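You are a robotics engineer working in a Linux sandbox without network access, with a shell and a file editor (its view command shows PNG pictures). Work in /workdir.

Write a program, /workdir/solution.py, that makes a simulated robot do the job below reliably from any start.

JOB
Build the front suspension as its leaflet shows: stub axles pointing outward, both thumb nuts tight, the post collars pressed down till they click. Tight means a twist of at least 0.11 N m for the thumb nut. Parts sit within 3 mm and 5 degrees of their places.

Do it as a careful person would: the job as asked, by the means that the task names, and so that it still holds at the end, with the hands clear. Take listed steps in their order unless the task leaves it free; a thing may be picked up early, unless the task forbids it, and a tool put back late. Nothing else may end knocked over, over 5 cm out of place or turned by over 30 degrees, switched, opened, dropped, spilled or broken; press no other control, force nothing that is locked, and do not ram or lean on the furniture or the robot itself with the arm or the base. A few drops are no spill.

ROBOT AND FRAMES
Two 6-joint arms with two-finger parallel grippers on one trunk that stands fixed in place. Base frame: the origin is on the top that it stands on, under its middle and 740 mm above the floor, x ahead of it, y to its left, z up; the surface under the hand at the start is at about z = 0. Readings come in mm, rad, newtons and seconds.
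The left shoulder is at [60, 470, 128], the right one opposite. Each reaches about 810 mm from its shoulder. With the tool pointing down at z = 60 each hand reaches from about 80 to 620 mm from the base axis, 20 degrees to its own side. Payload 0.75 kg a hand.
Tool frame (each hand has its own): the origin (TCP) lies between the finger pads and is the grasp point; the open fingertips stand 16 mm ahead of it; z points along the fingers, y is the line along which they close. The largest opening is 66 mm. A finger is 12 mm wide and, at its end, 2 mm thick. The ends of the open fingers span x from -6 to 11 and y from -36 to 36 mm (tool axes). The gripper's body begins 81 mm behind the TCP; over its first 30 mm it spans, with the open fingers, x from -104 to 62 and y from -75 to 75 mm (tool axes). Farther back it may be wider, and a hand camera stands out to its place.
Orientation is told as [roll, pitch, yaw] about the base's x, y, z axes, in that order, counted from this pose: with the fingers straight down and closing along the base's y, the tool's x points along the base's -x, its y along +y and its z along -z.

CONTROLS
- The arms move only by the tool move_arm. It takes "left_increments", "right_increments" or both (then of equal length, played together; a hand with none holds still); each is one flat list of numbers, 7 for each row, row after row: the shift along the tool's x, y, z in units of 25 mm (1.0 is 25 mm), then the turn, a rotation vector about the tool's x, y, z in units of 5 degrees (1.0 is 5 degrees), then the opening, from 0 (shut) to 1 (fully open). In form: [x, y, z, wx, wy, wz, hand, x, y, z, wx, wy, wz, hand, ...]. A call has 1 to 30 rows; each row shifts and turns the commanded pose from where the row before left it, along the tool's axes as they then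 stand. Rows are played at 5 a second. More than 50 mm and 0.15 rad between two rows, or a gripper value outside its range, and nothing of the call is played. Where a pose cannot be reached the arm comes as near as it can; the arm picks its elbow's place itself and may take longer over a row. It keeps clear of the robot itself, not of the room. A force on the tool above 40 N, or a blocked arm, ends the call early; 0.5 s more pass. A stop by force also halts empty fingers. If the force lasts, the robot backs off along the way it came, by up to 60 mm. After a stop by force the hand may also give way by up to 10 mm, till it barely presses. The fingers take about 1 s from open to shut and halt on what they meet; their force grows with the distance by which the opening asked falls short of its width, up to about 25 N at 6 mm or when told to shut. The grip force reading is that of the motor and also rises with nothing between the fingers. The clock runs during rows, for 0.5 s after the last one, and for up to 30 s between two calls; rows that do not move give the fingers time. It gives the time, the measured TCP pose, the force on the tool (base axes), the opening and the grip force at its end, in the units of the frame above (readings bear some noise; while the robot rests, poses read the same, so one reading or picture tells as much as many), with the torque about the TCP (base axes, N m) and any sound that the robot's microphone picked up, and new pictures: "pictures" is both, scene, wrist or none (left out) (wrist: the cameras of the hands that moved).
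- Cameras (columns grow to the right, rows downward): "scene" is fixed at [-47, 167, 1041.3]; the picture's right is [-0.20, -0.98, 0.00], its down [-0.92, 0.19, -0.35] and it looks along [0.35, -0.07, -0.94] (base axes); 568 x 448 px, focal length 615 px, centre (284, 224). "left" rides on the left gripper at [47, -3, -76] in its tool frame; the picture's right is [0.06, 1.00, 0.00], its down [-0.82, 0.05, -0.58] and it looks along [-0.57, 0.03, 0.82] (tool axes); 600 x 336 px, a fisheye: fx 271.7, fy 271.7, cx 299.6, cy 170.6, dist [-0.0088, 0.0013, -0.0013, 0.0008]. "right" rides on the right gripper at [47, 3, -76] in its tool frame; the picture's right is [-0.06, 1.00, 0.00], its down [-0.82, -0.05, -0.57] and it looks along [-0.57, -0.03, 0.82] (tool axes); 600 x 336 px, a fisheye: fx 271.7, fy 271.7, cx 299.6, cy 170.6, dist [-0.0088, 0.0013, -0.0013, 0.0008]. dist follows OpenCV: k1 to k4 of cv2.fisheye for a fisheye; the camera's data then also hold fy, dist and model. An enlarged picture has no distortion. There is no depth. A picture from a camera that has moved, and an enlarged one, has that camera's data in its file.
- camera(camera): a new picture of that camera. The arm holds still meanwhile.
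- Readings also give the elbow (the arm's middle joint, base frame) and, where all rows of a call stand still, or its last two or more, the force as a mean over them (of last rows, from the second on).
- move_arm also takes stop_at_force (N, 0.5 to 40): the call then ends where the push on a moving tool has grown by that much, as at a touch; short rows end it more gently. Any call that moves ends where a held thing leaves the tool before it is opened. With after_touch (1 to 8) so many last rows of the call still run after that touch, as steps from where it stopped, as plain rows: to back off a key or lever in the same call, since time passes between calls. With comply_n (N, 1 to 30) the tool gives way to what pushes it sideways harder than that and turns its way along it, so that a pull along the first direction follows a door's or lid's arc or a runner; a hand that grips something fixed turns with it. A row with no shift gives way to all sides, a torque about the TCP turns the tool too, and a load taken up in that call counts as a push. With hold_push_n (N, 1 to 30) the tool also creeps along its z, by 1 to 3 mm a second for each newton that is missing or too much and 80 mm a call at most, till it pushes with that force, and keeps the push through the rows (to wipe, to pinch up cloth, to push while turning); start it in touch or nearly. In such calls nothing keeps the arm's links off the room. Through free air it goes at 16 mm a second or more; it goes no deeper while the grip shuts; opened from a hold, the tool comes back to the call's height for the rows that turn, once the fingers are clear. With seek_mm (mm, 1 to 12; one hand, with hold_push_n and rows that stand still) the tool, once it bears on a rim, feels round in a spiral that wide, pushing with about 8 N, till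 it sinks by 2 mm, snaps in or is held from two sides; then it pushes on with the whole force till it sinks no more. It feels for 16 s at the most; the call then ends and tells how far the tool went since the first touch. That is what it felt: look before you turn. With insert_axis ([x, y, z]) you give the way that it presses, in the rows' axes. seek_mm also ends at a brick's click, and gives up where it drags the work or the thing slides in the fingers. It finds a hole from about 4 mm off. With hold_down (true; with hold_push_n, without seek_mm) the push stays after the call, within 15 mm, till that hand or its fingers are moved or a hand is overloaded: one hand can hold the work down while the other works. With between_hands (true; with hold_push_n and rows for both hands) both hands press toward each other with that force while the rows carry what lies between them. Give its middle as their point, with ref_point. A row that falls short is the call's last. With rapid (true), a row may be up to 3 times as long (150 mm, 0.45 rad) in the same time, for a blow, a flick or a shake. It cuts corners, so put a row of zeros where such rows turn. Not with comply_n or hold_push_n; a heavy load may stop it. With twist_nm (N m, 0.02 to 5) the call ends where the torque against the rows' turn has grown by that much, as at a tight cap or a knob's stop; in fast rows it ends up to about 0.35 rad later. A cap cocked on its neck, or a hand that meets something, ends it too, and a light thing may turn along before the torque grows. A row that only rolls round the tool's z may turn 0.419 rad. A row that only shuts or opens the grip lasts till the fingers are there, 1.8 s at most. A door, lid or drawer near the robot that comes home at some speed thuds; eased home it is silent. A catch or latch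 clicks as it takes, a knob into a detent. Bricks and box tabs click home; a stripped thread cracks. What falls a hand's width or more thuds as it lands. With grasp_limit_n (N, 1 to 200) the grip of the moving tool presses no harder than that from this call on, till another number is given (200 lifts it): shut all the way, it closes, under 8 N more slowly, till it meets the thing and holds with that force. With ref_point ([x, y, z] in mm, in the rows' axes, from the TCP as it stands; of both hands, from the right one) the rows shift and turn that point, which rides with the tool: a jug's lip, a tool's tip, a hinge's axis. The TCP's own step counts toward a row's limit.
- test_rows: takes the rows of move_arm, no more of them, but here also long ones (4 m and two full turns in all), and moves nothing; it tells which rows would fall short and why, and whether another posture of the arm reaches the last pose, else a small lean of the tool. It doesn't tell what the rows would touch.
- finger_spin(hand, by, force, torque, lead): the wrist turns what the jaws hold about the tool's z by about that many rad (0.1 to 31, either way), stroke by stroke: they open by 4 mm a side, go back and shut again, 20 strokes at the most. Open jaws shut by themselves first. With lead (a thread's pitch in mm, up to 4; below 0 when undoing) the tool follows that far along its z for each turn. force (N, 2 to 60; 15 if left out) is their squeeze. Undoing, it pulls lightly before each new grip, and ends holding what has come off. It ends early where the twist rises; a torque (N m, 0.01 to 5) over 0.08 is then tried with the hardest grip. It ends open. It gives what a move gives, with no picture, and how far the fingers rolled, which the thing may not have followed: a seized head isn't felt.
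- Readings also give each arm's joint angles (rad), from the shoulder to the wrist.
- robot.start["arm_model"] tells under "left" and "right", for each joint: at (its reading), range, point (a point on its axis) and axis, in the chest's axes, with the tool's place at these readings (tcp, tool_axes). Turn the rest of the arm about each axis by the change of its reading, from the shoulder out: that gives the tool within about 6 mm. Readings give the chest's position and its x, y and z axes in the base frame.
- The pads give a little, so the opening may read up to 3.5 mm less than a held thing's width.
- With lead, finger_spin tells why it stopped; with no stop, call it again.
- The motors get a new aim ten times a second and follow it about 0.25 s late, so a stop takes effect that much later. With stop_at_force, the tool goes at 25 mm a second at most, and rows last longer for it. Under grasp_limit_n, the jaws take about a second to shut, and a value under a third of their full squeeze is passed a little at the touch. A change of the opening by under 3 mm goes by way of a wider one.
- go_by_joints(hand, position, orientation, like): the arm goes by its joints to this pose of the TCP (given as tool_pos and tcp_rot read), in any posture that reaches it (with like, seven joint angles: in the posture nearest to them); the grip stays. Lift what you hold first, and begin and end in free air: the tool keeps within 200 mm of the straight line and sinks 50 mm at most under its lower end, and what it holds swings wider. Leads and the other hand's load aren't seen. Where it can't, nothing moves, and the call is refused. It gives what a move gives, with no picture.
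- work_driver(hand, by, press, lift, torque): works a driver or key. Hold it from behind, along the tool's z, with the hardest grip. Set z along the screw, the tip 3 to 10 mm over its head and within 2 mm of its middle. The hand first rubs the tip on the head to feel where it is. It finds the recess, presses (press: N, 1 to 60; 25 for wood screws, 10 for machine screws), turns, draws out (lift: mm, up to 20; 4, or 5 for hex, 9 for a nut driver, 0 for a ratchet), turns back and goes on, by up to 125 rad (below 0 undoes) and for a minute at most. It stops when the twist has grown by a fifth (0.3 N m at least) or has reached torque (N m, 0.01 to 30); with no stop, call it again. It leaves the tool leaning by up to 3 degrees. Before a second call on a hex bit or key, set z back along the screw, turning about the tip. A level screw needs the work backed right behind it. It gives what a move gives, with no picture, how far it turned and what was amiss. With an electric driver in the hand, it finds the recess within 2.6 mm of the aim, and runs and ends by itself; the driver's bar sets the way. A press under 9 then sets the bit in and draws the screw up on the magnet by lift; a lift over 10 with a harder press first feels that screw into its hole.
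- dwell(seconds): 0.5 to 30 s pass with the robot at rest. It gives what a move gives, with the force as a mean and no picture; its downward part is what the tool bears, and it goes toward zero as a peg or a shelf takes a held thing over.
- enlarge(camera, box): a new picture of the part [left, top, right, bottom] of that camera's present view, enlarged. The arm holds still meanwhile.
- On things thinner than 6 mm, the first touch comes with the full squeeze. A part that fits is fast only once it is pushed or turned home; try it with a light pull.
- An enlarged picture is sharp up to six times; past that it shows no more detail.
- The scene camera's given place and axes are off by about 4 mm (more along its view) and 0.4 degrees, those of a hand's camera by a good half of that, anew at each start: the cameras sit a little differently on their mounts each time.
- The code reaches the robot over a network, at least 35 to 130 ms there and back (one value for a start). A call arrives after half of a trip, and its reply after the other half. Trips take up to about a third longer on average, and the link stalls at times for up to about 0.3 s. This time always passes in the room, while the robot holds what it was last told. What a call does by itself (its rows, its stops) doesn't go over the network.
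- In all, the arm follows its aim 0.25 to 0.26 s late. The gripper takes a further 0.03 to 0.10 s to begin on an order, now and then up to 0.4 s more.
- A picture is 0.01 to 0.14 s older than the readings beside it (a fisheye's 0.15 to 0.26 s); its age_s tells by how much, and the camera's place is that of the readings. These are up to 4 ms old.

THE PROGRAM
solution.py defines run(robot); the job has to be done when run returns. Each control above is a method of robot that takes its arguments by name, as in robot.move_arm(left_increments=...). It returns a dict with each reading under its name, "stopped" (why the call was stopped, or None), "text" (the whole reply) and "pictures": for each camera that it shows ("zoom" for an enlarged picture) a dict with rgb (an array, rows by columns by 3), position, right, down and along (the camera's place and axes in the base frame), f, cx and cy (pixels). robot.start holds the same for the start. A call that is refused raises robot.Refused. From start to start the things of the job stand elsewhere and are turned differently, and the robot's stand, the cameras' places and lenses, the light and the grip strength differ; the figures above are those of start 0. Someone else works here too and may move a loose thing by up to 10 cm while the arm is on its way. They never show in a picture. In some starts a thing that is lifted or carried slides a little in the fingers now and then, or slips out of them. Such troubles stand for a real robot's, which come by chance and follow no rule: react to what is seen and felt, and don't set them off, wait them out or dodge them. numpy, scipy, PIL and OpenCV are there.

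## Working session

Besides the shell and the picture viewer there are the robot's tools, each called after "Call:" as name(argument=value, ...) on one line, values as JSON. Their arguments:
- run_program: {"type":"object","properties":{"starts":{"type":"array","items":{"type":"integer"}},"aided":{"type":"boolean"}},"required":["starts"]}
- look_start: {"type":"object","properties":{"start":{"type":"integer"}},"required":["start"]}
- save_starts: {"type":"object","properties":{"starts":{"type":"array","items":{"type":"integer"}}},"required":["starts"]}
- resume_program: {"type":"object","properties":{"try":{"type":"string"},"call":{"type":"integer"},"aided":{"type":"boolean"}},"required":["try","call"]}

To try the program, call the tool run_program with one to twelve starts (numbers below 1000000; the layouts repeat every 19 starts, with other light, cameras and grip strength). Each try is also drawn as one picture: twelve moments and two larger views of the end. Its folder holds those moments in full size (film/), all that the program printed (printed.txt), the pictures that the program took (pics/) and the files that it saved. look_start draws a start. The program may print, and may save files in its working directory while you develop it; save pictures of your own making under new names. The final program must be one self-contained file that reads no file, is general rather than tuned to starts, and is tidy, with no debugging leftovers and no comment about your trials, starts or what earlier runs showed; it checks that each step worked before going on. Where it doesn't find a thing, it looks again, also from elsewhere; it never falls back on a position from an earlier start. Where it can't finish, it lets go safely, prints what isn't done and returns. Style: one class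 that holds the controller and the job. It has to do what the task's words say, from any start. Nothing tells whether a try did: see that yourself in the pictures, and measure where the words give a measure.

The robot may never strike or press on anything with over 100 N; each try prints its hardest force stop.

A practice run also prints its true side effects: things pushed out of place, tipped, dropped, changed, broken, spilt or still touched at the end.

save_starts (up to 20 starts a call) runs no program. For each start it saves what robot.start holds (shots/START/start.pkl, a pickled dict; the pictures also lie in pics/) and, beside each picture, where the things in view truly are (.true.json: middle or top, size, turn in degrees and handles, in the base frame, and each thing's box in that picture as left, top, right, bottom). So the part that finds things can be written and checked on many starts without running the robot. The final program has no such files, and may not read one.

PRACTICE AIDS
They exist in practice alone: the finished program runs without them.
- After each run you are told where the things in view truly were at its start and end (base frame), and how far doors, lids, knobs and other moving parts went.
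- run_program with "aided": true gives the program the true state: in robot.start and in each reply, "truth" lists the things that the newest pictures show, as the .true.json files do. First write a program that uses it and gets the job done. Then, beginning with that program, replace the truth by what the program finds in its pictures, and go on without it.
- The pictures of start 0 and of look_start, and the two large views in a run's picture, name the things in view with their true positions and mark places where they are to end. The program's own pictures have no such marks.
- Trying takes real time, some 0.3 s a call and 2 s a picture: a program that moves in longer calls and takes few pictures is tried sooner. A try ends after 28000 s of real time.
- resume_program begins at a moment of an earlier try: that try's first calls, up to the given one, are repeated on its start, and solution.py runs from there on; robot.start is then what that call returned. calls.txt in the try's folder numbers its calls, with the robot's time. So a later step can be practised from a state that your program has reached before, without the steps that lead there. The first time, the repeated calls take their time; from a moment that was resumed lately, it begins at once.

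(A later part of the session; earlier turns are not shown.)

```bash
cd /workdir && cat src/a_geom.py src/b_shapes.py
```

```text
"""Builds the front suspension of the leaflet with two soft arms, guided by the hand cameras."""
import re
from contextlib import suppress
from itertools import product
from types import SimpleNamespace as Record

import cv2
import numpy as np
from scipy.spatial.transform import Rotation

X, Y, Z = np.eye(3)
DOWN = np.diag([-1.0, 1.0, -1.0])
FLIP = np.diag([-1.0, 1.0, -1.0, 1.0])
norm = np.linalg.norm
rad = np.radians


# ---------------------------------------------------------------- poses (mm and rad, 4 x 4 matrices)

def turn(vector):
    return cv2.Rodrigues(np.asarray(vector, float))[0]


def turn_of(matrix):
    axis = np.array([matrix[2, 1] - matrix[1, 2], matrix[0, 2] - matrix[2, 0], matrix[1, 0] - matrix[0, 1]]) / 2
    sine, cosine = np.sqrt(axis @ axis), (matrix[0, 0] + matrix[1, 1] + matrix[2, 2] - 1) / 2
    if cosine < -0.9:
        return Rotation.from_matrix(matrix[:3, :3]).as_rotvec()
    return axis * np.arctan2(sine, cosine) / sine if sine > 1e-9 else axis


def pose(position=(0, 0, 0), rotation=None, yaw=0.0):
    out = np.eye(4)
    out[:3, :3] = turn(Z * yaw) if rotation is None else rotation
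    out[:3, 3] = position
    return out


def inv(a):
    return pose(-a[:3, :3].T @ a[:3, 3], a[:3, :3].T)


def apply(a, points):
    return np.asarray(points, float) @ a[:3, :3].T + a[:3, 3]


def twist(six):
    return pose(six[:3], turn(six[3:]))


def twist_of(a):
    return np.concatenate([a[:3, 3], turn_of(a)])


def shifted(a, by):
    return pose(a[:3, 3] + by, a[:3, :3])


def turned(a, by, about):
    """The pose turned by a rotation vector about a point, both in the outer frame."""
    rotation = turn(by)
    return pose(about - rotation @ about, rotation) @ a


def adjoint(a):
    """Carries a twist from the frame of the pose into the outer frame."""
    x, y, z = a[:3, 3]
    out = np.zeros((6, 6))
    out[:3, :3] = out[3:, 3:] = a[:3, :3]
    out[:3, 3:] = np.array([[0, -z, y], [z, 0, -x], [-y, x, 0]]) @ a[:3, :3]
    return out


def yaw_of(a):
    return np.arctan2(a[1, 0], a[0, 0])


def tilt_of(a):
    return np.arccos(np.clip(a[2, 2], -1, 1))


def upright(a, height=0.0):
    return pose((a[0, 3], a[1, 3], height), yaw=yaw_of(a))


def wrap(angle):
    return (angle + np.pi) % (2 * np.pi) - np.pi


def unit(v):
    return v / np.maximum(norm(v, axis=-1, keepdims=True), 1e-12)


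def spread(*sigmas):
    """Information matrix of a pose from its six standard deviations (mm, then degrees)."""
    return np.diag(1 / np.r_[sigmas[:3], rad(sigmas[3:])] ** 2)


# ---------------------------------------------------------------- outlines, solids and shapes

def circle(radius, x=0.0, y=0.0, count=24):
    a = np.arange(count) * 2 * np.pi / count
    return np.c_[x + radius * np.cos(a), y + radius * np.sin(a)]


def rounded(corners, radii, steps=4):
    """The counter-clockwise polygon with its corners rounded."""
    corners = np.asarray(corners, float)
    out = []
    for k, radius in enumerate(np.broadcast_to(radii, len(corners))):
        a, b = unit(corners[k] - corners[k - 1]), unit(corners[(k + 1) % len(corners)] - corners[k])
        if radius == 0:
            out.append(corners[k])
            continue
        bend = np.arccos(a @ b)
        middle = corners[k] + unit(b - a) * radius / np.cos(bend / 2)
        angles = np.arctan2(-a[0], a[1]) + np.linspace(0, bend, steps + 1)
        out += list(middle + radius * np.c_[np.cos(angles), np.sin(angles)])
    return np.array(out)


def box(x0, x1, y0, y1, radius=0.0):
    return rounded([(x0, y0), (x1, y0), (x1, y1), (x0, y1)], radius)


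def strip(a, b, width):
    a, b = np.array(a, float), np.array(b, float)
    side = unit(b - a)[::-1] * [1, -1] * width / 2
    return np.array([a + side, b + side, b - side, a - side])


def inset(outline, by):
    after = unit(np.roll(outline, -1, 0) - outline)[:, ::-1] * [-1, 1]
    before = np.roll(after, 1, 0)
    return outline + by * (after + before) / (1 + (after * before).sum(1))[:, None]


def loft(levels, holes=(), frame=None, gap=1.5, weight=1.0, blocks=True):
    """A convex solid through outlines at rising heights, with sample points on its edges."""
    rings = np.array([np.c_[outline, np.full(len(outline), z)] for outline, z in levels])
    along = np.roll(rings, -1, 1) - rings
    faces = unit(np.cross(along[:-1] + along[1:], rings[1:] - rings[:-1]))
    count = rings.shape[1]
    bands = np.concatenate([np.tile(-Z, (1, count, 1)), faces, np.tile(Z, (1, count, 1))])
    lines = [(rings, along, bands[:-1], bands[1:], gap * 0.6),
             (rings[:-1], rings[1:] - rings[:-1], np.roll(faces, 1, 1), faces, gap)]
    for x, y, radius, z in holes:
        ring = np.c_[circle(radius * 1.006, x, y), np.full(24, z)]
        run = np.roll(ring, -1, 0) - ring
        lines.append((ring, run, np.tile(Z, (24, 1)), unit(np.cross(Z, run)), 0.0))
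    samples = []
    for *parts, step in lines:
        start, run, first, second = (p.reshape(-1, 3) for p in parts)
        length = norm(run, axis=1)
        pieces = np.maximum(1, np.round(length / (step or 9))).astype(int)
        k = np.repeat(np.arange(len(start)), pieces)
        part = (np.concatenate([np.arange(n) for n in pieces]) + 0.5) / pieces[k]
        share = np.minimum(1, length[k] / pieces[k] / (step or 0.6))
        samples.append((start[k] + run[k] * part[:, None], unit(run[k]), first[k], second[k], share * weight))
    point, tangent, first, second, share = (np.concatenate(a) for a in zip(*samples))
    frame = np.eye(4) if frame is None else frame
    rotation = frame[:3, :3].T
    normals = np.r_[faces.reshape(-1, 3), [-Z, Z]] @ rotation
    anchors = apply(frame, np.r_[rings[:-1].reshape(-1, 3), rings[0, :1], rings[-1, :1]])
    corners = apply(frame, rings.reshape(-1, 3))
    return Record(point=apply(frame, point), tangent=tangent @ rotation, first=first @ rotation,
                  second=second @ rotation, weight=share, normals=normals, offsets=(normals * anchors).sum(1),
                  corners=corners, low=corners.min(0), high=corners.max(0), blocks=blocks,
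                  holes={(x, y, 0.0) for x, y, *_ in holes})


def prism(outline, z0, z1, bevel=0.0, holes=(), **more):
    """An upright prism with bevelled rims; holes are (x, y, radius), with a chamfer at the top."""
    inner = inset(outline, bevel)
    levels = [(inner, z0), (outline, z0 + bevel), (outline, z1 - bevel), (inner, z1)] if bevel \
        else [(outline, z0), (outline, z1)]
    return loft(levels, [(x, y, radius + out, z1 - 0.4 + out) for x, y, radius in holes for out in (0, 0.4)], **more)


def pin(x, y, radius, z0, z1, taper, rise, **more):
    return loft([(circle(radius, x, y), z0), (circle(radius, x, y), z1 - rise), (circle(radius - taper, x, y), z1)],
                **more)


def depth(solid, points):
    """Signed distance from the solid's nearest face plane: below zero inside."""
    return (points @ solid.normals.T - solid.offsets).max(1)


def shadowed(solid, points, eye, margin):
    """Which of the points the eye cannot see for this solid."""
    ray = eye - points
    ray[np.abs(ray) < 1e-9] = 1e-9
    a, b = (solid.low - margin - points) / ray, (solid.high + margin - points) / ray
    near = np.flatnonzero(np.maximum(np.minimum(a, b).max(1), 0) < np.maximum(a, b).min(1))
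    out = np.zeros(len(points), bool)
    if len(near):
        rate = ray[near] @ solid.normals.T
        rate[np.abs(rate) < 1e-9] = 1e-9
        reach = (solid.offsets + margin - points[near] @ solid.normals.T) / rate
        out[near] = np.where(rate < 0, reach, 0).max(1).clip(0) < np.where(rate > 0, reach, 1).min(1)
    return out


def union(solids, margin=0.25):
    """A rigid shape of solids, with those edge samples that lie on its surface."""
    owner = np.concatenate([np.full(len(s.point), k) for k, s in enumerate(solids)])
    points = np.concatenate([s.point for s in solids])
    keep = np.concatenate([s.weight for s in solids]) > 0
    blocking = [(k, s) for k, s in enumerate(solids) if s.blocks]
    for k, solid in blocking:
        keep &= (owner == k) | (depth(solid, points) > 0.08)
    shape = Record(blocking=blocking, owner=owner[keep], margin=margin,
                   corners=np.concatenate([s.corners for s in solids]),
                   holes=np.array([hole for s in solids for hole in s.holes]))
    for name in ("point", "tangent", "first", "second", "weight"):
        setattr(shape, name, np.concatenate([getattr(s, name) for s in solids])[keep])
    shape.crease = (shape.first * shape.second).sum(1) < np.cos(rad(28))
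    shape.middle = (shape.corners.min(0) + shape.corners.max(0)) / 2
    shape.radius = norm(shape.corners - shape.middle, axis=1).max()
    rim = shape.crease & (shape.second[:, 2] > 0.99) | (shape.first[:, 2] > 0.99) & shape.crease
    shape.top = shape.point[rim] + np.cross(Z, shape.tangent[rim]) * np.where(shape.first[rim, 2:] > 0.99, -1.2, 1.2)
    shape.cloud = points[np.unique(np.round(points / 3), axis=0, return_index=True)[1]]
    return shape


def hidden_by(shape, place, points, margin=0.0):
    """Which of the points a shape at this place hides from an eye at the origin."""
    back = inv(place)
    local = apply(back, points)
    return np.any([shadowed(solid, local, back[:3, 3], shape.margin + margin) for _, solid in shape.blocking], axis=0)


def distance(shape, place, points):
    local = apply(inv(place), points)
    return np.min([depth(solid, local) for _, solid in shape.blocking], axis=0)


def lowest(shapes):
    return min(apply(place, shape.corners)[:, 2].min() for shape, place in shapes)


def with_columns(points):
    """The points, and columns down to the table from the highest of them: what a hand has to come down past."""
    points = points[np.argsort(-points[:, 2])]
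    tops = points[np.unique(np.round(points[:, :2] / 3), axis=0, return_index=True)[1]]
    below = np.concatenate([tops - Z * drop for drop in range(7, 95, 7)])
    return np.r_[points, below[below[:, 2] > 0]]


def edges_of(shape, eye):
    """The indices of the edge samples that an eye sees, and which of them lie on a contour."""
    ray = eye - shape.point
    first, second = (ray * shape.first).sum(1) > 0, (ray * shape.second).sum(1) > 0
    seen = np.flatnonzero((first ^ second) | (first & shape.crease))
    if len(shape.blocking) > 1:
        points, owner = shape.point[seen], shape.owner[seen]
        seen = seen[~np.any([shadowed(s, points, eye, 0.02) & (owner != k) for k, s in shape.blocking], axis=0)]
    return seen, (first ^ second)[seen]


# ---------------------------------------------------------------- the hand, the chassis and the parts

OPEN = 66.0
SLACK = 11.0
TIPS = np.array([2.5, 0.0, 16.0])


def finger_shape(side):
    def level(z, x0, x1, y0, y1):
        return box(x0, x1, *sorted((side * y0, side * y1))), z
    return union([loft([level(-44, -22, 26, 5, 25), level(16, -3.5, 8.5, 0, 1.5)], gap=3),
                  loft([level(-81, -22, 26, 5, 25), level(-44, -22, 36, 5, 25)], gap=6)], margin=0.7)


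FINGERS = {side: finger_shape(side) for side in (1, -1)}
PALM = union([prism(box(-32, 34, -77, 77), -115, -79, gap=25), prism(box(30, 64, -14, 14), -100, -62, gap=25),
              prism(box(-155, 40, -48, 48), -215, -93, gap=25)])


def fingers_at(tool, width):
    return [(shape, tool @ pose(Y * side * width / 2)) for side, shape in FINGERS.items()]


def chassis_shape():
    solids = [prism(box(-69.6, 50, -61.7, 61.7, 3.6), 0, 4.9),
              prism(box(-66, 36, -32, 32), 4.9, 20.5, weight=0),
              prism(rounded([(-38, -39.8), (40, -39.8), (40, 39.8), (-38, 39.8)], [0, 3.7, 3.7, 0]), 20.5, 23),
              prism(rounded([(-79.4, -44.2), (-55.9, -55.7), (-35.7, -39.8), (-35.7, 39.8), (-55.9, 55.7),
                             (-79.4, 44.2)], [4.6, 4.6, 0, 0, 4.6, 4.6]), 20.5, 23)]
    for side in (1, -1):
        solids += [pin(-16, 24 * side, 2.47, 22, 79.2, 0.7, 1.0), pin(16, 24 * side, 2.45, 22, 93.1, 0.7, 1.0),
                   pin(-62, 30 * side, 3.29, 22, 77.9, 0.55, 0.8)]
        for x in (-62.5, 43.6):
            solids += [prism(circle(3.0, x, 55.1 * side), 5.0, 5.1, blocks=False, weight=0.4),
                       prism(circle(1.1, x, 55.1 * side, 12), 6.2, 6.3, blocks=False, weight=0.6)]
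    return union(solids)


CHASSIS = chassis_shape()
TRUNK = union([prism(circle(52, count=12), -10, 25), prism(circle(42, count=12), 0, 140),
               prism(circle(22, count=12), 0, 900)])
FOOT_RADIUS = 95
FOOT = union([prism(circle(FOOT_RADIUS + 8, count=12), -5, 22), prism(circle(60, count=12), 0, 150)])


def leaflet_shape(margin):
    """A board with a printed frame that leans back from its lower edge, with the space behind it and a margin."""
    slope = pose(rotation=turn(-Y * rad(60)))
    stand = [(box(x + 2 - margin, 175, -207 - 2 * margin, 207 + 2 * margin), z) for x, z in ((0, 0), (150, 260))]
    return union([prism(box(0, 300, -208, 208), -1, 0, frame=slope, gap=3), loft(stand, gap=50, weight=0),
                  prism(box(9, 291, -199, 199), 0.1, 0.2, frame=slope, gap=3, blocks=False)], margin=6)


LEAFLET, LEAFLET_ZONE = leaflet_shape(0), leaflet_shape(15)


def bar_shape(length, width, radius, span, bore):
    return union([prism(box(-length / 2, length / 2, -width / 2, width / 2, radius), 0, 8, 0.4,
                        [(x, 0, bore) for x in (-span / 2, span / 2)])])


def wishbone_shape(height, kingpin):
    solids = [prism(box(-23, 23, -7, 7, 2), 0, height, 0.4, [(-16, 0, 2.85), (16, 0, 2.85)]),
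              prism(box(-8, 8, 51, 65, 3.7), 0, 8, 0.4, [] if kingpin else [(0, 58, 2.5)])]
    solids += [prism(strip((18.85 * side, 3), (3.3 * side, 54), 7.3), 0, 7.9) for side in (1, -1)]
    return union(solids + [pin(0, 58, 2, 7, 45, 0.6, 1)] * kingpin)


def steering_shape(side):
    axle = pose((0, 0, 6.9), turn(-side * np.pi / 2 * X))
    return union([prism(box(-7, 7, -7, 7, 1.9), 0, 14, 0.4, gap=1), prism(circle(3.6), 13, 16.8, 0.4, [(0, 0, 2.3)], gap=1),
                  prism(circle(4.9), 6, 9, frame=axle, gap=1), prism(circle(2.5), 7, 26, 0.3, frame=axle, gap=1),
                  prism(rounded(strip((3, 0.77 * side), (30, -6 * side), 8), [0, 1.5, 1.5, 0]), 0, 5, 0.4, gap=1),
                  loft([(circle(2.55 * np.cos(a), 26, -5 * side, 12), 9.6 + 2.55 * np.sin(a))
                        for a in rad(np.arange(-75, 76, 25))], weight=0.4)])


def ring_shape(radius, bore, z0, z1, bevel=0.0):
    return union([prism(circle(radius, count=36), z0, z1, bevel, [(0, 0, bore)], gap=1)])


def coil_shape():
    return union([prism(circle(5.8, count=36), 0.7, 11.4, holes=[(0, 0, 4.4)], gap=1, weight=0.6)]
                 + [prism(circle(5.9, count=36), z, z + 1.3, gap=1, blocks=False) for z in (0.65, 3.75, 6.95, 10.05)])


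def nut_shape():
    return union([prism(circle(8, count=36), 3, 11, holes=[(0, 0, 2.85)], gap=1),
                  prism(circle(5.5), -3.3, 0, holes=[(0, 0, 2.85)], frame=FLIP, gap=1)])


def foam_shape():
    outline = rounded([(-24.1, 33.8), (-24.1, -33.8), (-4.4, -62), (18.2, -64.3), (18.2, 64.3), (-4.4, 62)],
                      [21.6, 21.6, 17.5, 7.4, 7.4, 17.5])
    return union([prism(outline, 0, 21.8, 0.5, [(0, -30, 3.7), (0, 30, 3.7)], gap=2.5)])


def grasp(across, width, tips, x=0.0, y=0.0, slack=SLACK):
    """Fingers that close by the slack in this direction (degrees) on this width, their tips so high over a spot."""
    return Record(across=across, width=width, spot=np.array([x, y, tips]), slack=slack)


def kind(name, shape, likeness, grasps, tint=(0, 0), shade=(-9, 9), clarity=0.5, levers=(), reversible=True,
         profile=None):
    """A kind of part that looks the same after a turn by likeness (degrees; 0 if it is round).

    It is fitted with the first of its grasps and turned on its pin by one of the levers. Tint and shade are its colour
    against the table; clarity is the least share of its edges that a picture shows. A reversible part is the same
    upside down; the profile is its shape as it looks from the side.
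    """
    middle, radius = cv2.minEnclosingCircle(shape.corners[:, :2].astype(np.float32))
    return Record(name=name, shape=shape, likeness=likeness, grasps=grasps, tint=np.array(tint), shade=shade,
                  clarity=clarity, levers=levers, reversible=reversible, profile=profile or shape,
                  middle=np.r_[middle, 0], radius=radius, height=shape.corners[:, 2].max())


BAR_GRASPS = [grasp(90, 14, 0.8), grasp(0, 46, 0.8)]
RISER = kind("riser block", bar_shape(46, 14, 1.8, 32, 2.9), 180, BAR_GRASPS, (0.2, -0.7))
LOWER = kind("lower wishbone", wishbone_shape(35, True), 360, [grasp(90, 14, 21), grasp(0, 46, 21)], shade=(-9, -0.1),
             clarity=0.45, reversible=False)
STEERING = {side: kind(f"{name} steering block", steering_shape(side), 360, [grasp(0, 14, 6.5)], (0.75, -0.33),
                       levers=[grasp(90 - 14 * side, 8, 1, 24, -4.5 * side), grasp(0, 5, 2.5, 0, 20 * side)],
                       clarity=0.38, reversible=False)
            for side, name in ((1, "left"), (-1, "right"))}
SPRING = kind("kingpin spring", ring_shape(5.85, 4.4, 0.7, 11.4), 0, [grasp(90, 12, 4)], clarity=0.33,
              profile=coil_shape())
UPPER = kind("upper wishbone", wishbone_shape(8, False), 360, BAR_GRASPS, shade=(-0.25, 9), clarity=0.45)
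BRACE = kind("cross brace", bar_shape(66, 16, 5.3, 48, 2.9), 180, [grasp(90, 16, 0.8)], (-0.55, 0.6))
NUT = kind("thumb nut", nut_shape(), 0, [grasp(90, 15, 2.5, -TIPS[0])], (1.1, -0.05), clarity=0.3,
           reversible=False)
FOAM = kind("foam bumper", foam_shape(), 360, [grasp(0, 42, 12, -3, slack=6)], clarity=0.45)
PLATE = kind("bumper plate", bar_shape(84, 20, 7, 60, 3.75), 180, [grasp(90, 20, 0.8)], (0.12, -1.3))
COLLAR = kind("post collar", ring_shape(7.5, 3.75, 0, 10, 0.5), 0, [grasp(90, 14, 2)], (-0.08, -0.85))
KINDS = [RISER, LOWER, *STEERING.values(), SPRING, UPPER, BRACE, NUT, FOAM, PLATE, COLLAR]


def step_of(kind, position, yaw, entry, base=None):
    """A part's seat, on the chassis or on an earlier step's part, and how high above it the pins end."""
    return Record(kind=kind, seat=pose(position, yaw=rad(yaw)), entry=entry, base=base, part=None)


def leaflet_steps():
    sides = (1, -1)
    steps = [step_of(RISER, (0, 24 * side, 23), 0, 70) for side in sides]
    lowers = {side: step_of(LOWER, (0, 24 * side, 31), 90 - 90 * side, 62) for side in sides}
    steps += lowers.values()
    steps += [step_of(STEERING[side], (0, 58, 8), 90 - 90 * side, 37, lowers[side]) for side in sides]
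    steps += [step_of(SPRING, (0, 58, 22), 0, 23, lowers[side]) for side in sides]
    steps += [step_of(UPPER, (0, 0, 35), 0, 27, lowers[side]) for side in sides]
    steps += [step_of(BRACE, (16, 0, 74), 90, 19)] + [step_of(NUT, (16, 24 * side, 82), 0, 11) for side in sides]
    steps += [step_of(FOAM, (-62, 0, 23), 0, 55), step_of(PLATE, (-62, 0, 45), 90, 33)]
    return steps + [step_of(COLLAR, (-62, 30 * side, 53), 0, 25) for side in sides]


def turns_of(kind, gap):
    """The turns about the vertical that leave a part as it looks; for a round one, every gap degrees."""
    return [pose(yaw=yaw) for yaw in rad(np.arange(0, 360, kind.likeness or gap))]


def attitudes_of(kind):
    """Turns that tip a part every way in which it looks different, some 22 degrees apart."""
    for tilt in rad(np.arange(0, 91 if kind.reversible else 181, 22.5)):
        count = max(1, round(kind.likeness / 22.5 * np.sin(tilt)))
        yield from (turn(tilt * turn(Z * way) @ X) for way in np.arange(count) * rad(kind.likeness) / count)


def tipped(kind, place):
    """By what angle a part at this place is off standing upright."""
    return min(tilt_of(place), np.pi - tilt_of(place) if kind.reversible else np.pi)


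def has_hue(kind, tint):
    coloured = norm(tint[..., :2], axis=-1) > 0.22
    return coloured & (unit(tint[..., :2]) @ unit(kind.tint) > 0.86) if kind.tint.any() else ~coloured


def looks_like(kind, tint):
    return has_hue(kind, tint) and kind.shade[0] < tint[2] < kind.shade[1]


def overlap(kind, place, part):
    """Whether a part of this kind at this place would take up the same room as that part."""
    return max((distance(a.shape, here, apply(there, b.shape.cloud)) < 1).mean()
               for a, here, b, there in ((kind, place, part.kind, part.place), (part.kind, part.place, kind, place))) > 0.15


def surround(kind, place, margin):
    """Points that enclose a part at this place with a margin."""
    return np.concatenate([apply(place, kind.shape.corners) + margin * way for way in (X, -X, Y, -Y)])
```

```bash
cd /workdir && cat src/c_view.py src/d_arm.py
```

```text
# ---------------------------------------------------------------- finding shapes in pictures

def view_of(picture):
    """An enlarged picture with its colour gradients."""
    smooth = cv2.GaussianBlur(picture["rgb"].astype(np.float32), (0, 0), 0.8)
    level = np.sqrt((cv2.blur(smooth.mean(2), (5, 5)) + 25) / 125)[..., None]
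    dx = cv2.Sobel(smooth, cv2.CV_32F, 1, 0, scale=1 / 8) / level
    dy = cv2.Sobel(smooth, cv2.CV_32F, 0, 1, scale=1 / 8) / level
    return Record(smooth=smooth, dx=dx, dy=dy, grain=max(0.35, float(np.median(np.sqrt((dx ** 2).mean(2))))),
                  f=picture["f"], centre=np.array([picture["cx"], picture["cy"]]) - 0.5,
                  size=np.array(smooth.shape[1::-1]), maps={})


def project(view, points):
    return view.f * points[..., :2] / np.maximum(points[..., 2:], 1e-3) + view.centre


def rays(view, pixels):
    pixels = np.asarray(pixels, float)
    return np.concatenate([(pixels - view.centre) / view.f, np.ones(pixels.shape[:-1] + (1,))], -1)


def visible(view, points, others=(), margin=3):
    """Which of the points (camera frame) lie in the picture with none of the other shapes before them."""
    pixels = project(view, points)
    keep = ((pixels > margin) & (pixels < view.size - 1 - margin)).all(-1) & (points[:, 2] > 10)
    for shape, place in others:
        index = np.flatnonzero(keep)
        keep[index[hidden_by(shape, place, points[index])]] = False
    return keep


def trace(view, shape, place, others=(), margin=3):
    """The visible edge samples: indices, pixels, normals in the picture, weights."""
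    seen, contour = edges_of(shape, inv(place)[:3, 3])
    points = apply(place, shape.point[seen])
    keep = visible(view, points, others, margin)
    seen, contour, points = seen[keep], contour[keep], points[keep]
    pixels = project(view, points)
    step = project(view, points + 0.1 * shape.tangent[seen] @ place[:3, :3].T) - pixels
    length = np.minimum(1, norm(step, axis=1) * points[:, 2] / view.f * 12)
    return seen, pixels, unit(step)[:, ::-1] * [1, -1], shape.weight[seen] * length * np.where(contour, 1, 0.7)


def peaks(view, pixels, normals, reach):
    """Offsets and strengths of the clearest edges that cross each normal."""
    steps = np.arange(-reach - 1, reach + 2)
    along = normals[:, ::-1] * [1, -1]
    gx = gy = 0
    for side in (-1.5, 0, 1.5):
        grid = ((pixels + side * along)[:, None] + steps[:, None] * normals[:, None]).astype(np.float32)
        gx = gx + cv2.remap(view.dx, grid, None, cv2.INTER_LINEAR) / 3
        gy = gy + cv2.remap(view.dy, grid, None, cv2.INTER_LINEAR) / 3
    nx, ny = normals.astype(np.float32).T[..., None, None]
    across, askew = (np.sqrt(np.einsum("ijk,ijk->ij", g, g) / 3) for g in (gx * nx + gy * ny, gx * ny - gy * nx))
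    before, here, after = across[:, :-2], across[:, 1:-1], across[:, 2:]
    floor = cv2.morphologyEx(across, cv2.MORPH_OPEN, np.ones((1, 11)))
    strength = np.where((here >= before) & (here > after), here - (1.2 * askew + floor)[:, 1:-1], 0).clip(0)
    offset = steps[1:-1] + 0.5 * (before - after) / np.minimum(before - 2 * here + after, -1e-6)
    best = np.argsort(-strength, 1)[:, :5]
    strength = np.take_along_axis(strength, best, 1) ** 2
    return np.take_along_axis(offset, best, 1), strength / (strength + (2.5 * view.grain) ** 2)


def slopes(view, shape, place, seen, normals):
    """How far each sample moves along its normal for a twist of the shape in its own frame."""
    points = apply(place, shape.point[seen])
    rate = np.c_[normals, -(normals * points[:, :2]).sum(1) / points[:, 2]] * view.f / points[:, 2:]
    rate = rate @ place[:3, :3]
    return np.c_[rate, np.cross(shape.point[seen], rate)]


def refine(view, shape, place, prior, others=(), reaches=(10, 5, 4), anchor=None):
    """Draws the shape on to the picture's edges while the prior holds it near the anchor.

    Gives its place in the camera's frame, the information on it, the share of its edges found and their amount.
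    """
    anchor = place if anchor is None else anchor
    for reach in reaches:
        seen, pixels, normals, weight = trace(view, shape, place, others)
        if len(seen) < 12:
            return Record(place=anchor, information=prior, quality=0.0, count=0.0)
        offset, strength = peaks(view, pixels, normals, reach)
        slope = slopes(view, shape, place, seen, normals)
        away, step = twist_of(inv(anchor) @ place), np.zeros(6)
        for sigma in np.geomspace(reach / 2.2, max(0.8, reach / 5), 6):
            miss = offset - (slope @ step)[:, None]
            belief = strength * np.exp(-0.5 * (miss / sigma) ** 2)
            total = belief.sum(1)
            trust = weight * total / (total + 0.25) / (2.5 * sigma) ** 2
            information = prior + slope.T @ (slope * trust[:, None])
            pull = slope.T @ (trust * (belief * miss).sum(1) / (total + 1e-9))
            step += np.linalg.solve(information, pull - prior @ (away + step))
        place = place @ twist(step)
    return Record(place=place, information=information, quality=float(weight @ belief.max(1) / weight.sum()),
                  count=weight.sum())


def sharp_edges(view):
    """How clearly each pixel lies on a sharp edge (0 to 1), and twice the direction of that edge's normal."""
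    if "sharp" not in view.maps:
        xx, yy, xy = (cv2.GaussianBlur((a * b).mean(2), (0, 0), 1.0)
                      for a, b in ((view.dx, view.dx), (view.dy, view.dy), (view.dx, view.dy)))
        strength = np.sqrt(np.sqrt((xx - yy) ** 2 + 4 * xy ** 2))
        strength = cv2.morphologyEx(strength, cv2.MORPH_TOPHAT, np.ones((9, 9))) ** 2
        view.maps["sharp"] = strength / (strength + (2.5 * view.grain) ** 2), np.arctan2(2 * xy, xx - yy)
    return view.maps["sharp"]


def edge_maps(view, shrink, pad):
    """Coarse maps of how near a sharp edge of each of twelve directions is."""
    if (shrink, pad) not in view.maps:
        strength, direction = sharp_edges(view)
        maps = []
        for k in range(12):
            layer = strength * np.exp(6 * (np.cos(direction - k * np.pi / 6) - 1)).astype(np.float32)
            layer = cv2.dilate(layer, np.ones((shrink, shrink)), anchor=(0, 0))[::shrink, ::shrink]
            maps.append(np.pad(cv2.GaussianBlur(layer, (0, 0), 0.7), pad, constant_values=0.15))
        view.maps[shrink, pad] = np.array(maps)
    return view.maps[shrink, pad]


def slide(view, shape, place, others=(), reach=40, shrink=3):
    """Shifts the shape across the line of sight to where its edges match best; gives the score and the place."""
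    _, pixels, normals, weight = trace(view, shape, place, others, margin=-reach // 2)
    if len(pixels) < 12:
        return 0.0, place
    total = np.cumsum(weight)
    pick = np.searchsorted(total, (np.arange(160) + 0.5) / 160 * total[-1])
    span = int(np.ceil(reach / shrink))
    pad = 32 * (span // 16 + 1) + 2
    layer = np.round(np.arctan2(normals[pick, 1], normals[pick, 0]) * 12 / np.pi).astype(int) % 12
    column, row = (np.floor((pixels[pick] + 0.5) / shrink).astype(int) + pad - span).T
    windows = np.lib.stride_tricks.sliding_window_view(edge_maps(view, shrink, pad), (2 * span + 1,) * 2, (1, 2))
    score = windows[layer, row, column].mean(0)
    down, right = np.unravel_index(score.argmax(), score.shape)
    shift = np.array([right - span, down - span, 0]) * shrink / view.f * apply(place, shape.middle)[2]
    return float(score.max()), shifted(place, shift)


def grounded(camera, place, height=0.0):
    """The place (camera frame) moved along the line of sight till it is at this height."""
    eye, spot = camera[:3, 3], apply(camera, place[:3, 3])
    return shifted(place, place[:3, 3] * (height - spot[2]) / (spot[2] - eye[2]))


def coarseness(pixels):
    """The step of a coarse search about so many pixels wide, and the reaches with which to refine what it finds."""
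    shrink = int(np.clip(np.round(pixels), 2, 8))
    return shrink, [size for size in (24, 16, 10, 7) if size < 3.3 * shrink] + [5, 4]


def hunt(view, camera, shape, guesses, prior, reach, tries=2):
    """The best fit of a shape that stands near one of the guesses (base frame); reach is in mm."""
    back = inv(camera)
    scale = view.f / apply(back, guesses[0][:3, 3])[2]
    shrink, reaches = coarseness(scale * shape.radius / 25)
    found = sorted((slide(view, shape, back @ guess, view.fingers, int(reach * scale), shrink) for guess in guesses),
                   key=lambda item: -item[0])
    return max((refine(view, shape, grounded(camera, place, guesses[0][2, 3]), prior, view.fingers, reaches)
                for _, place in found[:tries]), key=lambda fit: fit.quality)


def table_points(view, camera, height):
    """Where the rays of every third pixel come down to this height (camera frame)."""
    lines = rays(view, np.stack(np.meshgrid(*(np.arange(1, size, 3) for size in view.size)), -1))
    return lines * ((height - camera[2, 3]) / np.minimum(lines @ camera[2, :3], -0.1))[..., None]


def uncovered(view, camera, others):
    """Which of every third pixel show the table, well off the other shapes."""
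    table = table_points(view, camera, -2)
    shown = visible(view, table.reshape(-1, 3), others, 0).reshape(table.shape[:2])
    return cv2.erode(shown.astype(np.uint8), np.ones((5, 5)))


def patches(view, camera, others):
    """The groups of sharp edges on the free table, each as its points (camera frame)."""
    sharp = (cv2.dilate(sharp_edges(view)[0], np.ones((3, 3)))[1::3, 1::3] > 0.55) * uncovered(view, camera, others)
    labels = cv2.connectedComponents(cv2.dilate(sharp, np.ones((3, 3))))[1] * sharp
    counts, points = np.bincount(labels.ravel()), table_points(view, camera, 4)
    return [points[labels == k] for k in range(1, len(counts)) if counts[k] > 10]


def tint_of(view, shape, place):
    """Logarithms of the red and blue to green, and of the brightness, of a shape's top against the table round it."""
    def colour(points):
        pixels = project(view, apply(place, points)).astype(np.float32)[None]
        return np.log(np.median(cv2.remap(view.smooth, pixels, None, cv2.INTER_LINEAR,
                                          borderMode=cv2.BORDER_REPLICATE)[0], 0) + 8)
    red, green, blue = colour(shape.top) - colour(np.c_[circle(shape.radius + 9, *shape.middle[:2]), np.zeros(24)])
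    return np.array([red - green, blue - green, (red + green + blue) / 3])


def single_out(view, kind, screens):
    """Keeps only those sharp edges that have this kind's hue and lie neither on a screen nor on a known shape."""
    keep = cv2.resize(uncovered(view, view.camera, screens), view.size.tolist(), interpolation=cv2.INTER_NEAREST)
    for k, (shape, place) in enumerate(view.known):
        column, row = np.round(trace(view, shape, place, view.known[:k] + view.known[k + 1:])[1]).astype(int).T
        keep[row, column] = 0
    colour = np.log(view.smooth + 8)
    colour -= np.median(colour, (0, 1))
    view.hue = has_hue(kind, colour[..., [0, 2]] - colour[..., 1:2]).astype(np.uint8)
    strength, direction = sharp_edges(view)
    keep = cv2.erode(keep, np.ones((5, 5))) * cv2.dilate(view.hue, np.ones((5, 5)))
    view.maps = {"sharp": (strength * keep, direction)}


def hue_share(views, points):
    """The share of these points at which the pictures show the hue that was singled out."""
    matches = [[False]]
    for view in views:
        local = apply(inv(view.camera), points)
        column, row = project(view, local[visible(view, local, view.known)]).astype(int).T
        matches.append(view.hue[row, column])
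    return np.concatenate(matches).mean()


def about_middle(shape, shift, tilt):
    """Information that holds a shape's middle within so many mm and its attitude within so many degrees."""
    to_middle = adjoint(pose(-shape.middle))
    return to_middle.T @ spread(*[shift] * 3, *[tilt] * 3) @ to_middle


def tumbled(views, kind, target, reach):
    """The likeliest places of a part that lies in any attitude near the target, each with its quality.

    The first picture suggests them; the others tell how far away they are, and how well they fit.
    """
    view, shape, back = views[0], kind.profile, inv(views[0].camera)
    scale = view.f / apply(back, target)[2]
    shrink, reaches = coarseness(scale * shape.radius / 18)

    def match(place, views, pixels):
        return sum(slide(view, shape, inv(view.camera) @ place, view.fingers, pixels, shrink)[0] for view in views)

    fits = []
    for attitude in attitudes_of(kind):
        guesses = [back @ pose(target, turn(Z * yaw) @ attitude) @ pose(-shape.middle)
                   for yaw in rad(np.arange(0, 360, 9 if kind.likeness else 15))]
        found = sorted((slide(view, shape, guess, (), int(reach * scale), shrink) for guess in guesses),
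                       key=lambda item: -item[0])
        fits += [refine(view, shape, place, about_middle(shape, 10, 15), view.fingers, reaches)
                 for _, place in found[:3 if kind.likeness else 12]]
    places = []
    for fit in sorted(fits, key=lambda fit: -fit.quality * fit.count ** 0.5 * match(view.camera @ fit.place, [view], shrink)):
        corners = apply(view.camera @ fit.place, shape.corners)
        if not kind.likeness or all(distance(shape, place, corners).max() > 2.5 for place in places[:14]):
            places.append(view.camera @ fit.place)
    for place in places[:14]:
        ray, bottom = apply(place, shape.middle) - view.camera[:3, 3], lowest([(shape, place)])
        along = [shifted(place, ray / ray[2] * (height - bottom)) for height in range(0, 60, 5)]
        yield triangulate(views, shape, max(along, key=lambda place: match(place, views[1:], 2 * shrink)), reaches)


def triangulate(views, shape, place, reaches):
    """Draws a shape on to the edges of several pictures at once; gives the share of them found, and its place."""
    for reach in [*reaches, 4]:
        fits = [refine(view, shape, inv(view.camera) @ place, about_middle(shape, 20, 30),
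                       view.known if reach < 7 else view.fingers, (reach,)) for view in views]
        pull = sum(fit.information @ twist_of(inv(place) @ view.camera @ fit.place) for fit, view in zip(fits, views))
        place = place @ twist(np.linalg.solve(sum(fit.information for fit in fits), pull))
    found = wanted = 1e-6
    for view in views:
        fit = refine(view, shape, inv(view.camera) @ place, about_middle(shape, 0.3, 0.5), view.known, (4,))
        found += fit.quality * fit.count
        wanted += 0.7 * fit.count + 0.3 * trace(view, shape, inv(view.camera) @ place, margin=-999)[3].sum() + 1
    return found / wanted, place


# ---------------------------------------------------------------- an arm's geometry

JOINTS = [0, 1, 3, 4, 5, 6]
STRETCHED = rad(26)
PITCHES = rad([-45, -30, -15, 0, 15, 30, 45])
ERROR_SIGMA = np.r_[rad([0.9, 0.2, 0.15, 2.5, 2.5, 2.5]), [2.0] * 3, rad([0.18] * 3), [2.2] * 3, rad([0.25] * 2)]
ERRORS = len(ERROR_SIGMA)
UNKNOWN_SIGMA = np.r_[ERROR_SIGMA, ERROR_SIGMA, 100, 100, 1]


def tool_pose(reply, side):
    return pose(reply[side + "_tool_pos"], Rotation.from_euler("xyz", reply[side + "_tcp_rot"]).as_matrix() @ DOWN)


def arm_of(start, side):
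    """An arm as its model tells it. Its error holds joint offsets and shifts of the camera and the foot."""
    model, picture = start["arm_model"][side], start["pictures"][side]
    chest = np.array(start["chest position"])
    home = pose(chest + model["tcp"], Rotation.from_matrix(np.array(model["tool_axes"]).T).as_matrix())
    facing = Rotation.from_matrix(np.array([picture[name] for name in ("right", "down", "along")]).T).as_matrix()
    zero = np.array(model["at"])[JOINTS]
    limits = np.array(model["range"])[JOINTS] + [0.04, -0.04]
    limits[2, 0] = STRETCHED
    sense = np.sign(home[:3, 2] @ model["axis"][-1])
    axes = np.vstack([unit(np.array(model["axis"])[JOINTS[:5]]), sense * home[:3, 2]])
    points = np.vstack([np.array(model["point"])[JOINTS[:5]] + chest, home[:3, 3]])
    return Record(side=side, sense=sense, zero=zero, home=home, limits=limits, axes=axes, points=points, error=np.zeros(ERRORS),
                  mount=inv(tool_pose(start, side)) @ pose(picture["position"], facing),
                  lens=(picture["f"], np.array([picture["cx"], picture["cy"]]), picture["rgb"].shape[1::-1]),
                  q=zero.copy(), command=zero.copy(), aim=home, opening=1.0, width=OPEN, held=None, grip=None,
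                  band=np.array([[-2, 4, 0, -2, -2, -3], [2, 32, 18, 3, 2, 3]]) / 1000)


def chain(arm, q):
    """The tool's pose, and each joint's axis and a point on it."""
    rotation, shift = np.eye(3), np.zeros(3)
    axes, points = np.empty((6, 3)), np.empty((6, 3))
    for k in range(6):
        axes[k], points[k] = rotation @ arm.axes[k], rotation @ arm.points[k] + shift
        rotation = rotation @ turn(arm.axes[k] * (q[k] - arm.zero[k]))
        shift = points[k] - rotation @ arm.points[k]
    return pose(shift, rotation) @ arm.home, axes, points


def rates(axes, points, at):
    """The shift of a point and the turn for a unit step of each joint."""
    lever = at - points
    return np.vstack([(axes[:, [1, 2, 0]] * lever[:, [2, 0, 1]] - axes[:, [2, 0, 1]] * lever[:, [1, 2, 0]]).T, axes.T])


def miss_of(goal, now):
    return np.concatenate([goal[:3, 3] - now[:3, 3], turn_of(goal[:3, :3] @ now[:3, :3].T)])


def solve(arm, goal, q):
    """The joint angles near q at which the model gives this pose; None if there are none."""
    for _ in range(25):
        tool, axes, points = chain(arm, q)
        step = np.linalg.solve(rates(axes, points, tool[:3, 3]), miss_of(goal, tool))
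        q = q + step * min(1.0, 0.5 / (np.abs(step).max() + 1e-12))
        if np.abs(step).max() < 1e-4:
            return q
    return None


def true_foot(arm):
    return shifted(turned(np.eye(4), np.r_[arm.error[15:], 0], arm.points[1]), arm.error[12:15])


def true_tool(arm, q):
    return true_foot(arm) @ chain(arm, q + arm.error[:6])[0]


def true_mount(arm):
    return arm.mount @ twist(arm.error[6:12])


def reach(arm, goal, near=None, strict=True):
    """The joint readings at which the tool truly has this pose; None where it is out of reach."""
    goal = inv(true_foot(arm)) @ goal
    wrist = goal[:3, 3] - 200 * goal[:3, 2] - arm.points[1]
    if strict and (norm(wrist) > 604 or norm(wrist[:2]) < 130):
        return None
    if near is None:
        waist, elbow = arm.sense * np.arctan2(wrist[1], wrist[0]), 2 * np.arccos(norm(wrist) / 606) + 0.2
        shoulder = np.arctan2(norm(wrist[:2]), wrist[2]) - elbow / 2 - 0.1
        roll = wrap(waist - arm.sense * (yaw_of(goal) + np.pi))
        near = np.array([waist, shoulder, elbow, 0, np.pi - shoulder - elbow, roll])
    q = solve(arm, goal, near)
    if q is None:
        return None if strict else near
    q = wrap(q - arm.error[:6])
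    inside = ((q > arm.limits[:, 0]) & (q < arm.limits[:, 1])).all() and q[4] > 0.25
    return q if not strict or inside and elbow_room(q) > 0 else None


def elbow_room(q):
    """How far the upper arm's back stays within the side of the arm's foot, where a wall may stand."""
    back = 20 * np.cos(q[1]) - 320 * np.sin(q[1])
    return FOOT_RADIUS - 3 - back * np.sin(q[0]) - 45 * abs(np.cos(q[0]))


def camera_rates(arm, q):
    """The camera's true pose, and its twist in the base frame for a unit of each of the arm's errors."""
    tool, axes, points = chain(arm, q + arm.error[:6])
    camera = true_foot(arm) @ tool @ true_mount(arm)
    joints = adjoint(true_foot(arm)) @ rates(axes, points, np.zeros(3))
    return camera, np.hstack([joints, adjoint(camera), adjoint(pose(arm.points[1]))[:, :5]])


def hand_pose(position, yaw, pitch=0.0, roll=0.0):
    """A tool pointing down, turned about the vertical, then about its own y and x."""
    return pose(position, turn(Z * yaw) @ DOWN @ turn(Y * pitch) @ turn(X * roll))


def holds_of(kind, grasps, lean):
    """The ways to hold a part with the tool leaning by so many degrees about the line along which it closes."""
    for rank, way in enumerate(grasps):
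        for flip, pitch in product((0, 180)[:1 + (kind.likeness == 360)], rad(sorted({lean, -lean}))):
            tool = hand_pose((0, 0, 0), rad(way.across - 90 + flip), pitch)
            tool = shifted(tool, way.spot + Z * 6 * abs(np.sin(pitch)) - apply(tool, TIPS))
            yield Record(kind=kind, tool=tool, width=way.width, slack=way.slack, cost=2 * rank,
                         clear=Z * (min(kind.height, 36) - way.spot[2] + 4))


def pinches_of(kind, place):
    """The ways to pinch one of a part's solids between two opposite sides, however the part lies."""
    axes = np.r_[[Z], np.c_[circle(1, count=20)[:10], np.zeros(10)]]
    for axis, side, pitch, (index, solid) in product(axes @ place[:3, :3].T, (1, -1), PITCHES, kind.shape.blocking):
        size = solid.high - solid.low
        if abs(axis[2]) > 0.6 or size.min() < 4.5 or size.max() < 10:
            continue
        down = unit(axis[2] * axis - Z)
        rotation = place[:3, :3].T @ np.c_[np.cross(side * axis, down), side * axis, down] @ turn(Y * pitch)
        facing = np.r_[solid.first, solid.second] @ rotation[:, 1]
        if min((facing > 0.98).mean(), (facing < -0.98).mean()) < 0.028:
            continue
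        x, y, z = (solid.point @ rotation).T
        for share, deep in product((0.5, 0.2, 0.8)[:3 if np.ptp(x) > 25 else 1], (5, 7, 11, 14)):
            middle = x.min() + share * np.ptp(x)
            column = np.abs(x - middle) < 5
            tips = z[column].min(initial=np.inf) + deep
            pad, finger = y[column & (z < tips - 2)], y[(np.abs(x - middle) < 7 + 0.3 * (tips - z)) & (z < tips + 3)]
            if len(pad) and 4.5 < np.ptp(pad) < 56 and np.ptp(finger) < np.ptp(pad) + 2.5 and tips < z.max() + 2:
                tool = pose(rotation=rotation) @ pose([middle, (pad.min() + pad.max()) / 2, tips] - TIPS)
                off = norm(apply(tool, TIPS) - kind.shape.middle)
                yield Record(kind=kind, tool=tool, width=np.ptp(pad), slack=8, clear=-(deep + 12) * (place @ tool)[:3, 2],
                             cost=off / 30 + 12 / deep + 8 / np.ptp(pad), rest=kind.shape.point[kind.shape.owner != index])


def layings_of(hold):
    """The tool's attitudes and heights for setting down a part held so, with their cost, the most upright first."""
    layings = []
    for pitch, roll in product(PITCHES[:-1], rad([0, 18, -18, 35, -35])):
        tool = hand_pose((0, 0, 0), 0, pitch, roll)
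        tilt = tipped(hold.kind, tool @ inv(hold.tool))
        part = lowest([(hold.kind.shape, tool @ inv(hold.tool))])
        fall = max(0, part - lowest(fingers_at(tool, hold.width + SLACK)) + 1)
        layings.append((6 * tilt + 3 * (tilt > rad(25)) + fall / 3 + abs(pitch) + 2 * abs(roll), shifted(tool, Z * (fall - part))))
    return sorted(layings, key=lambda laying: laying[0])
```

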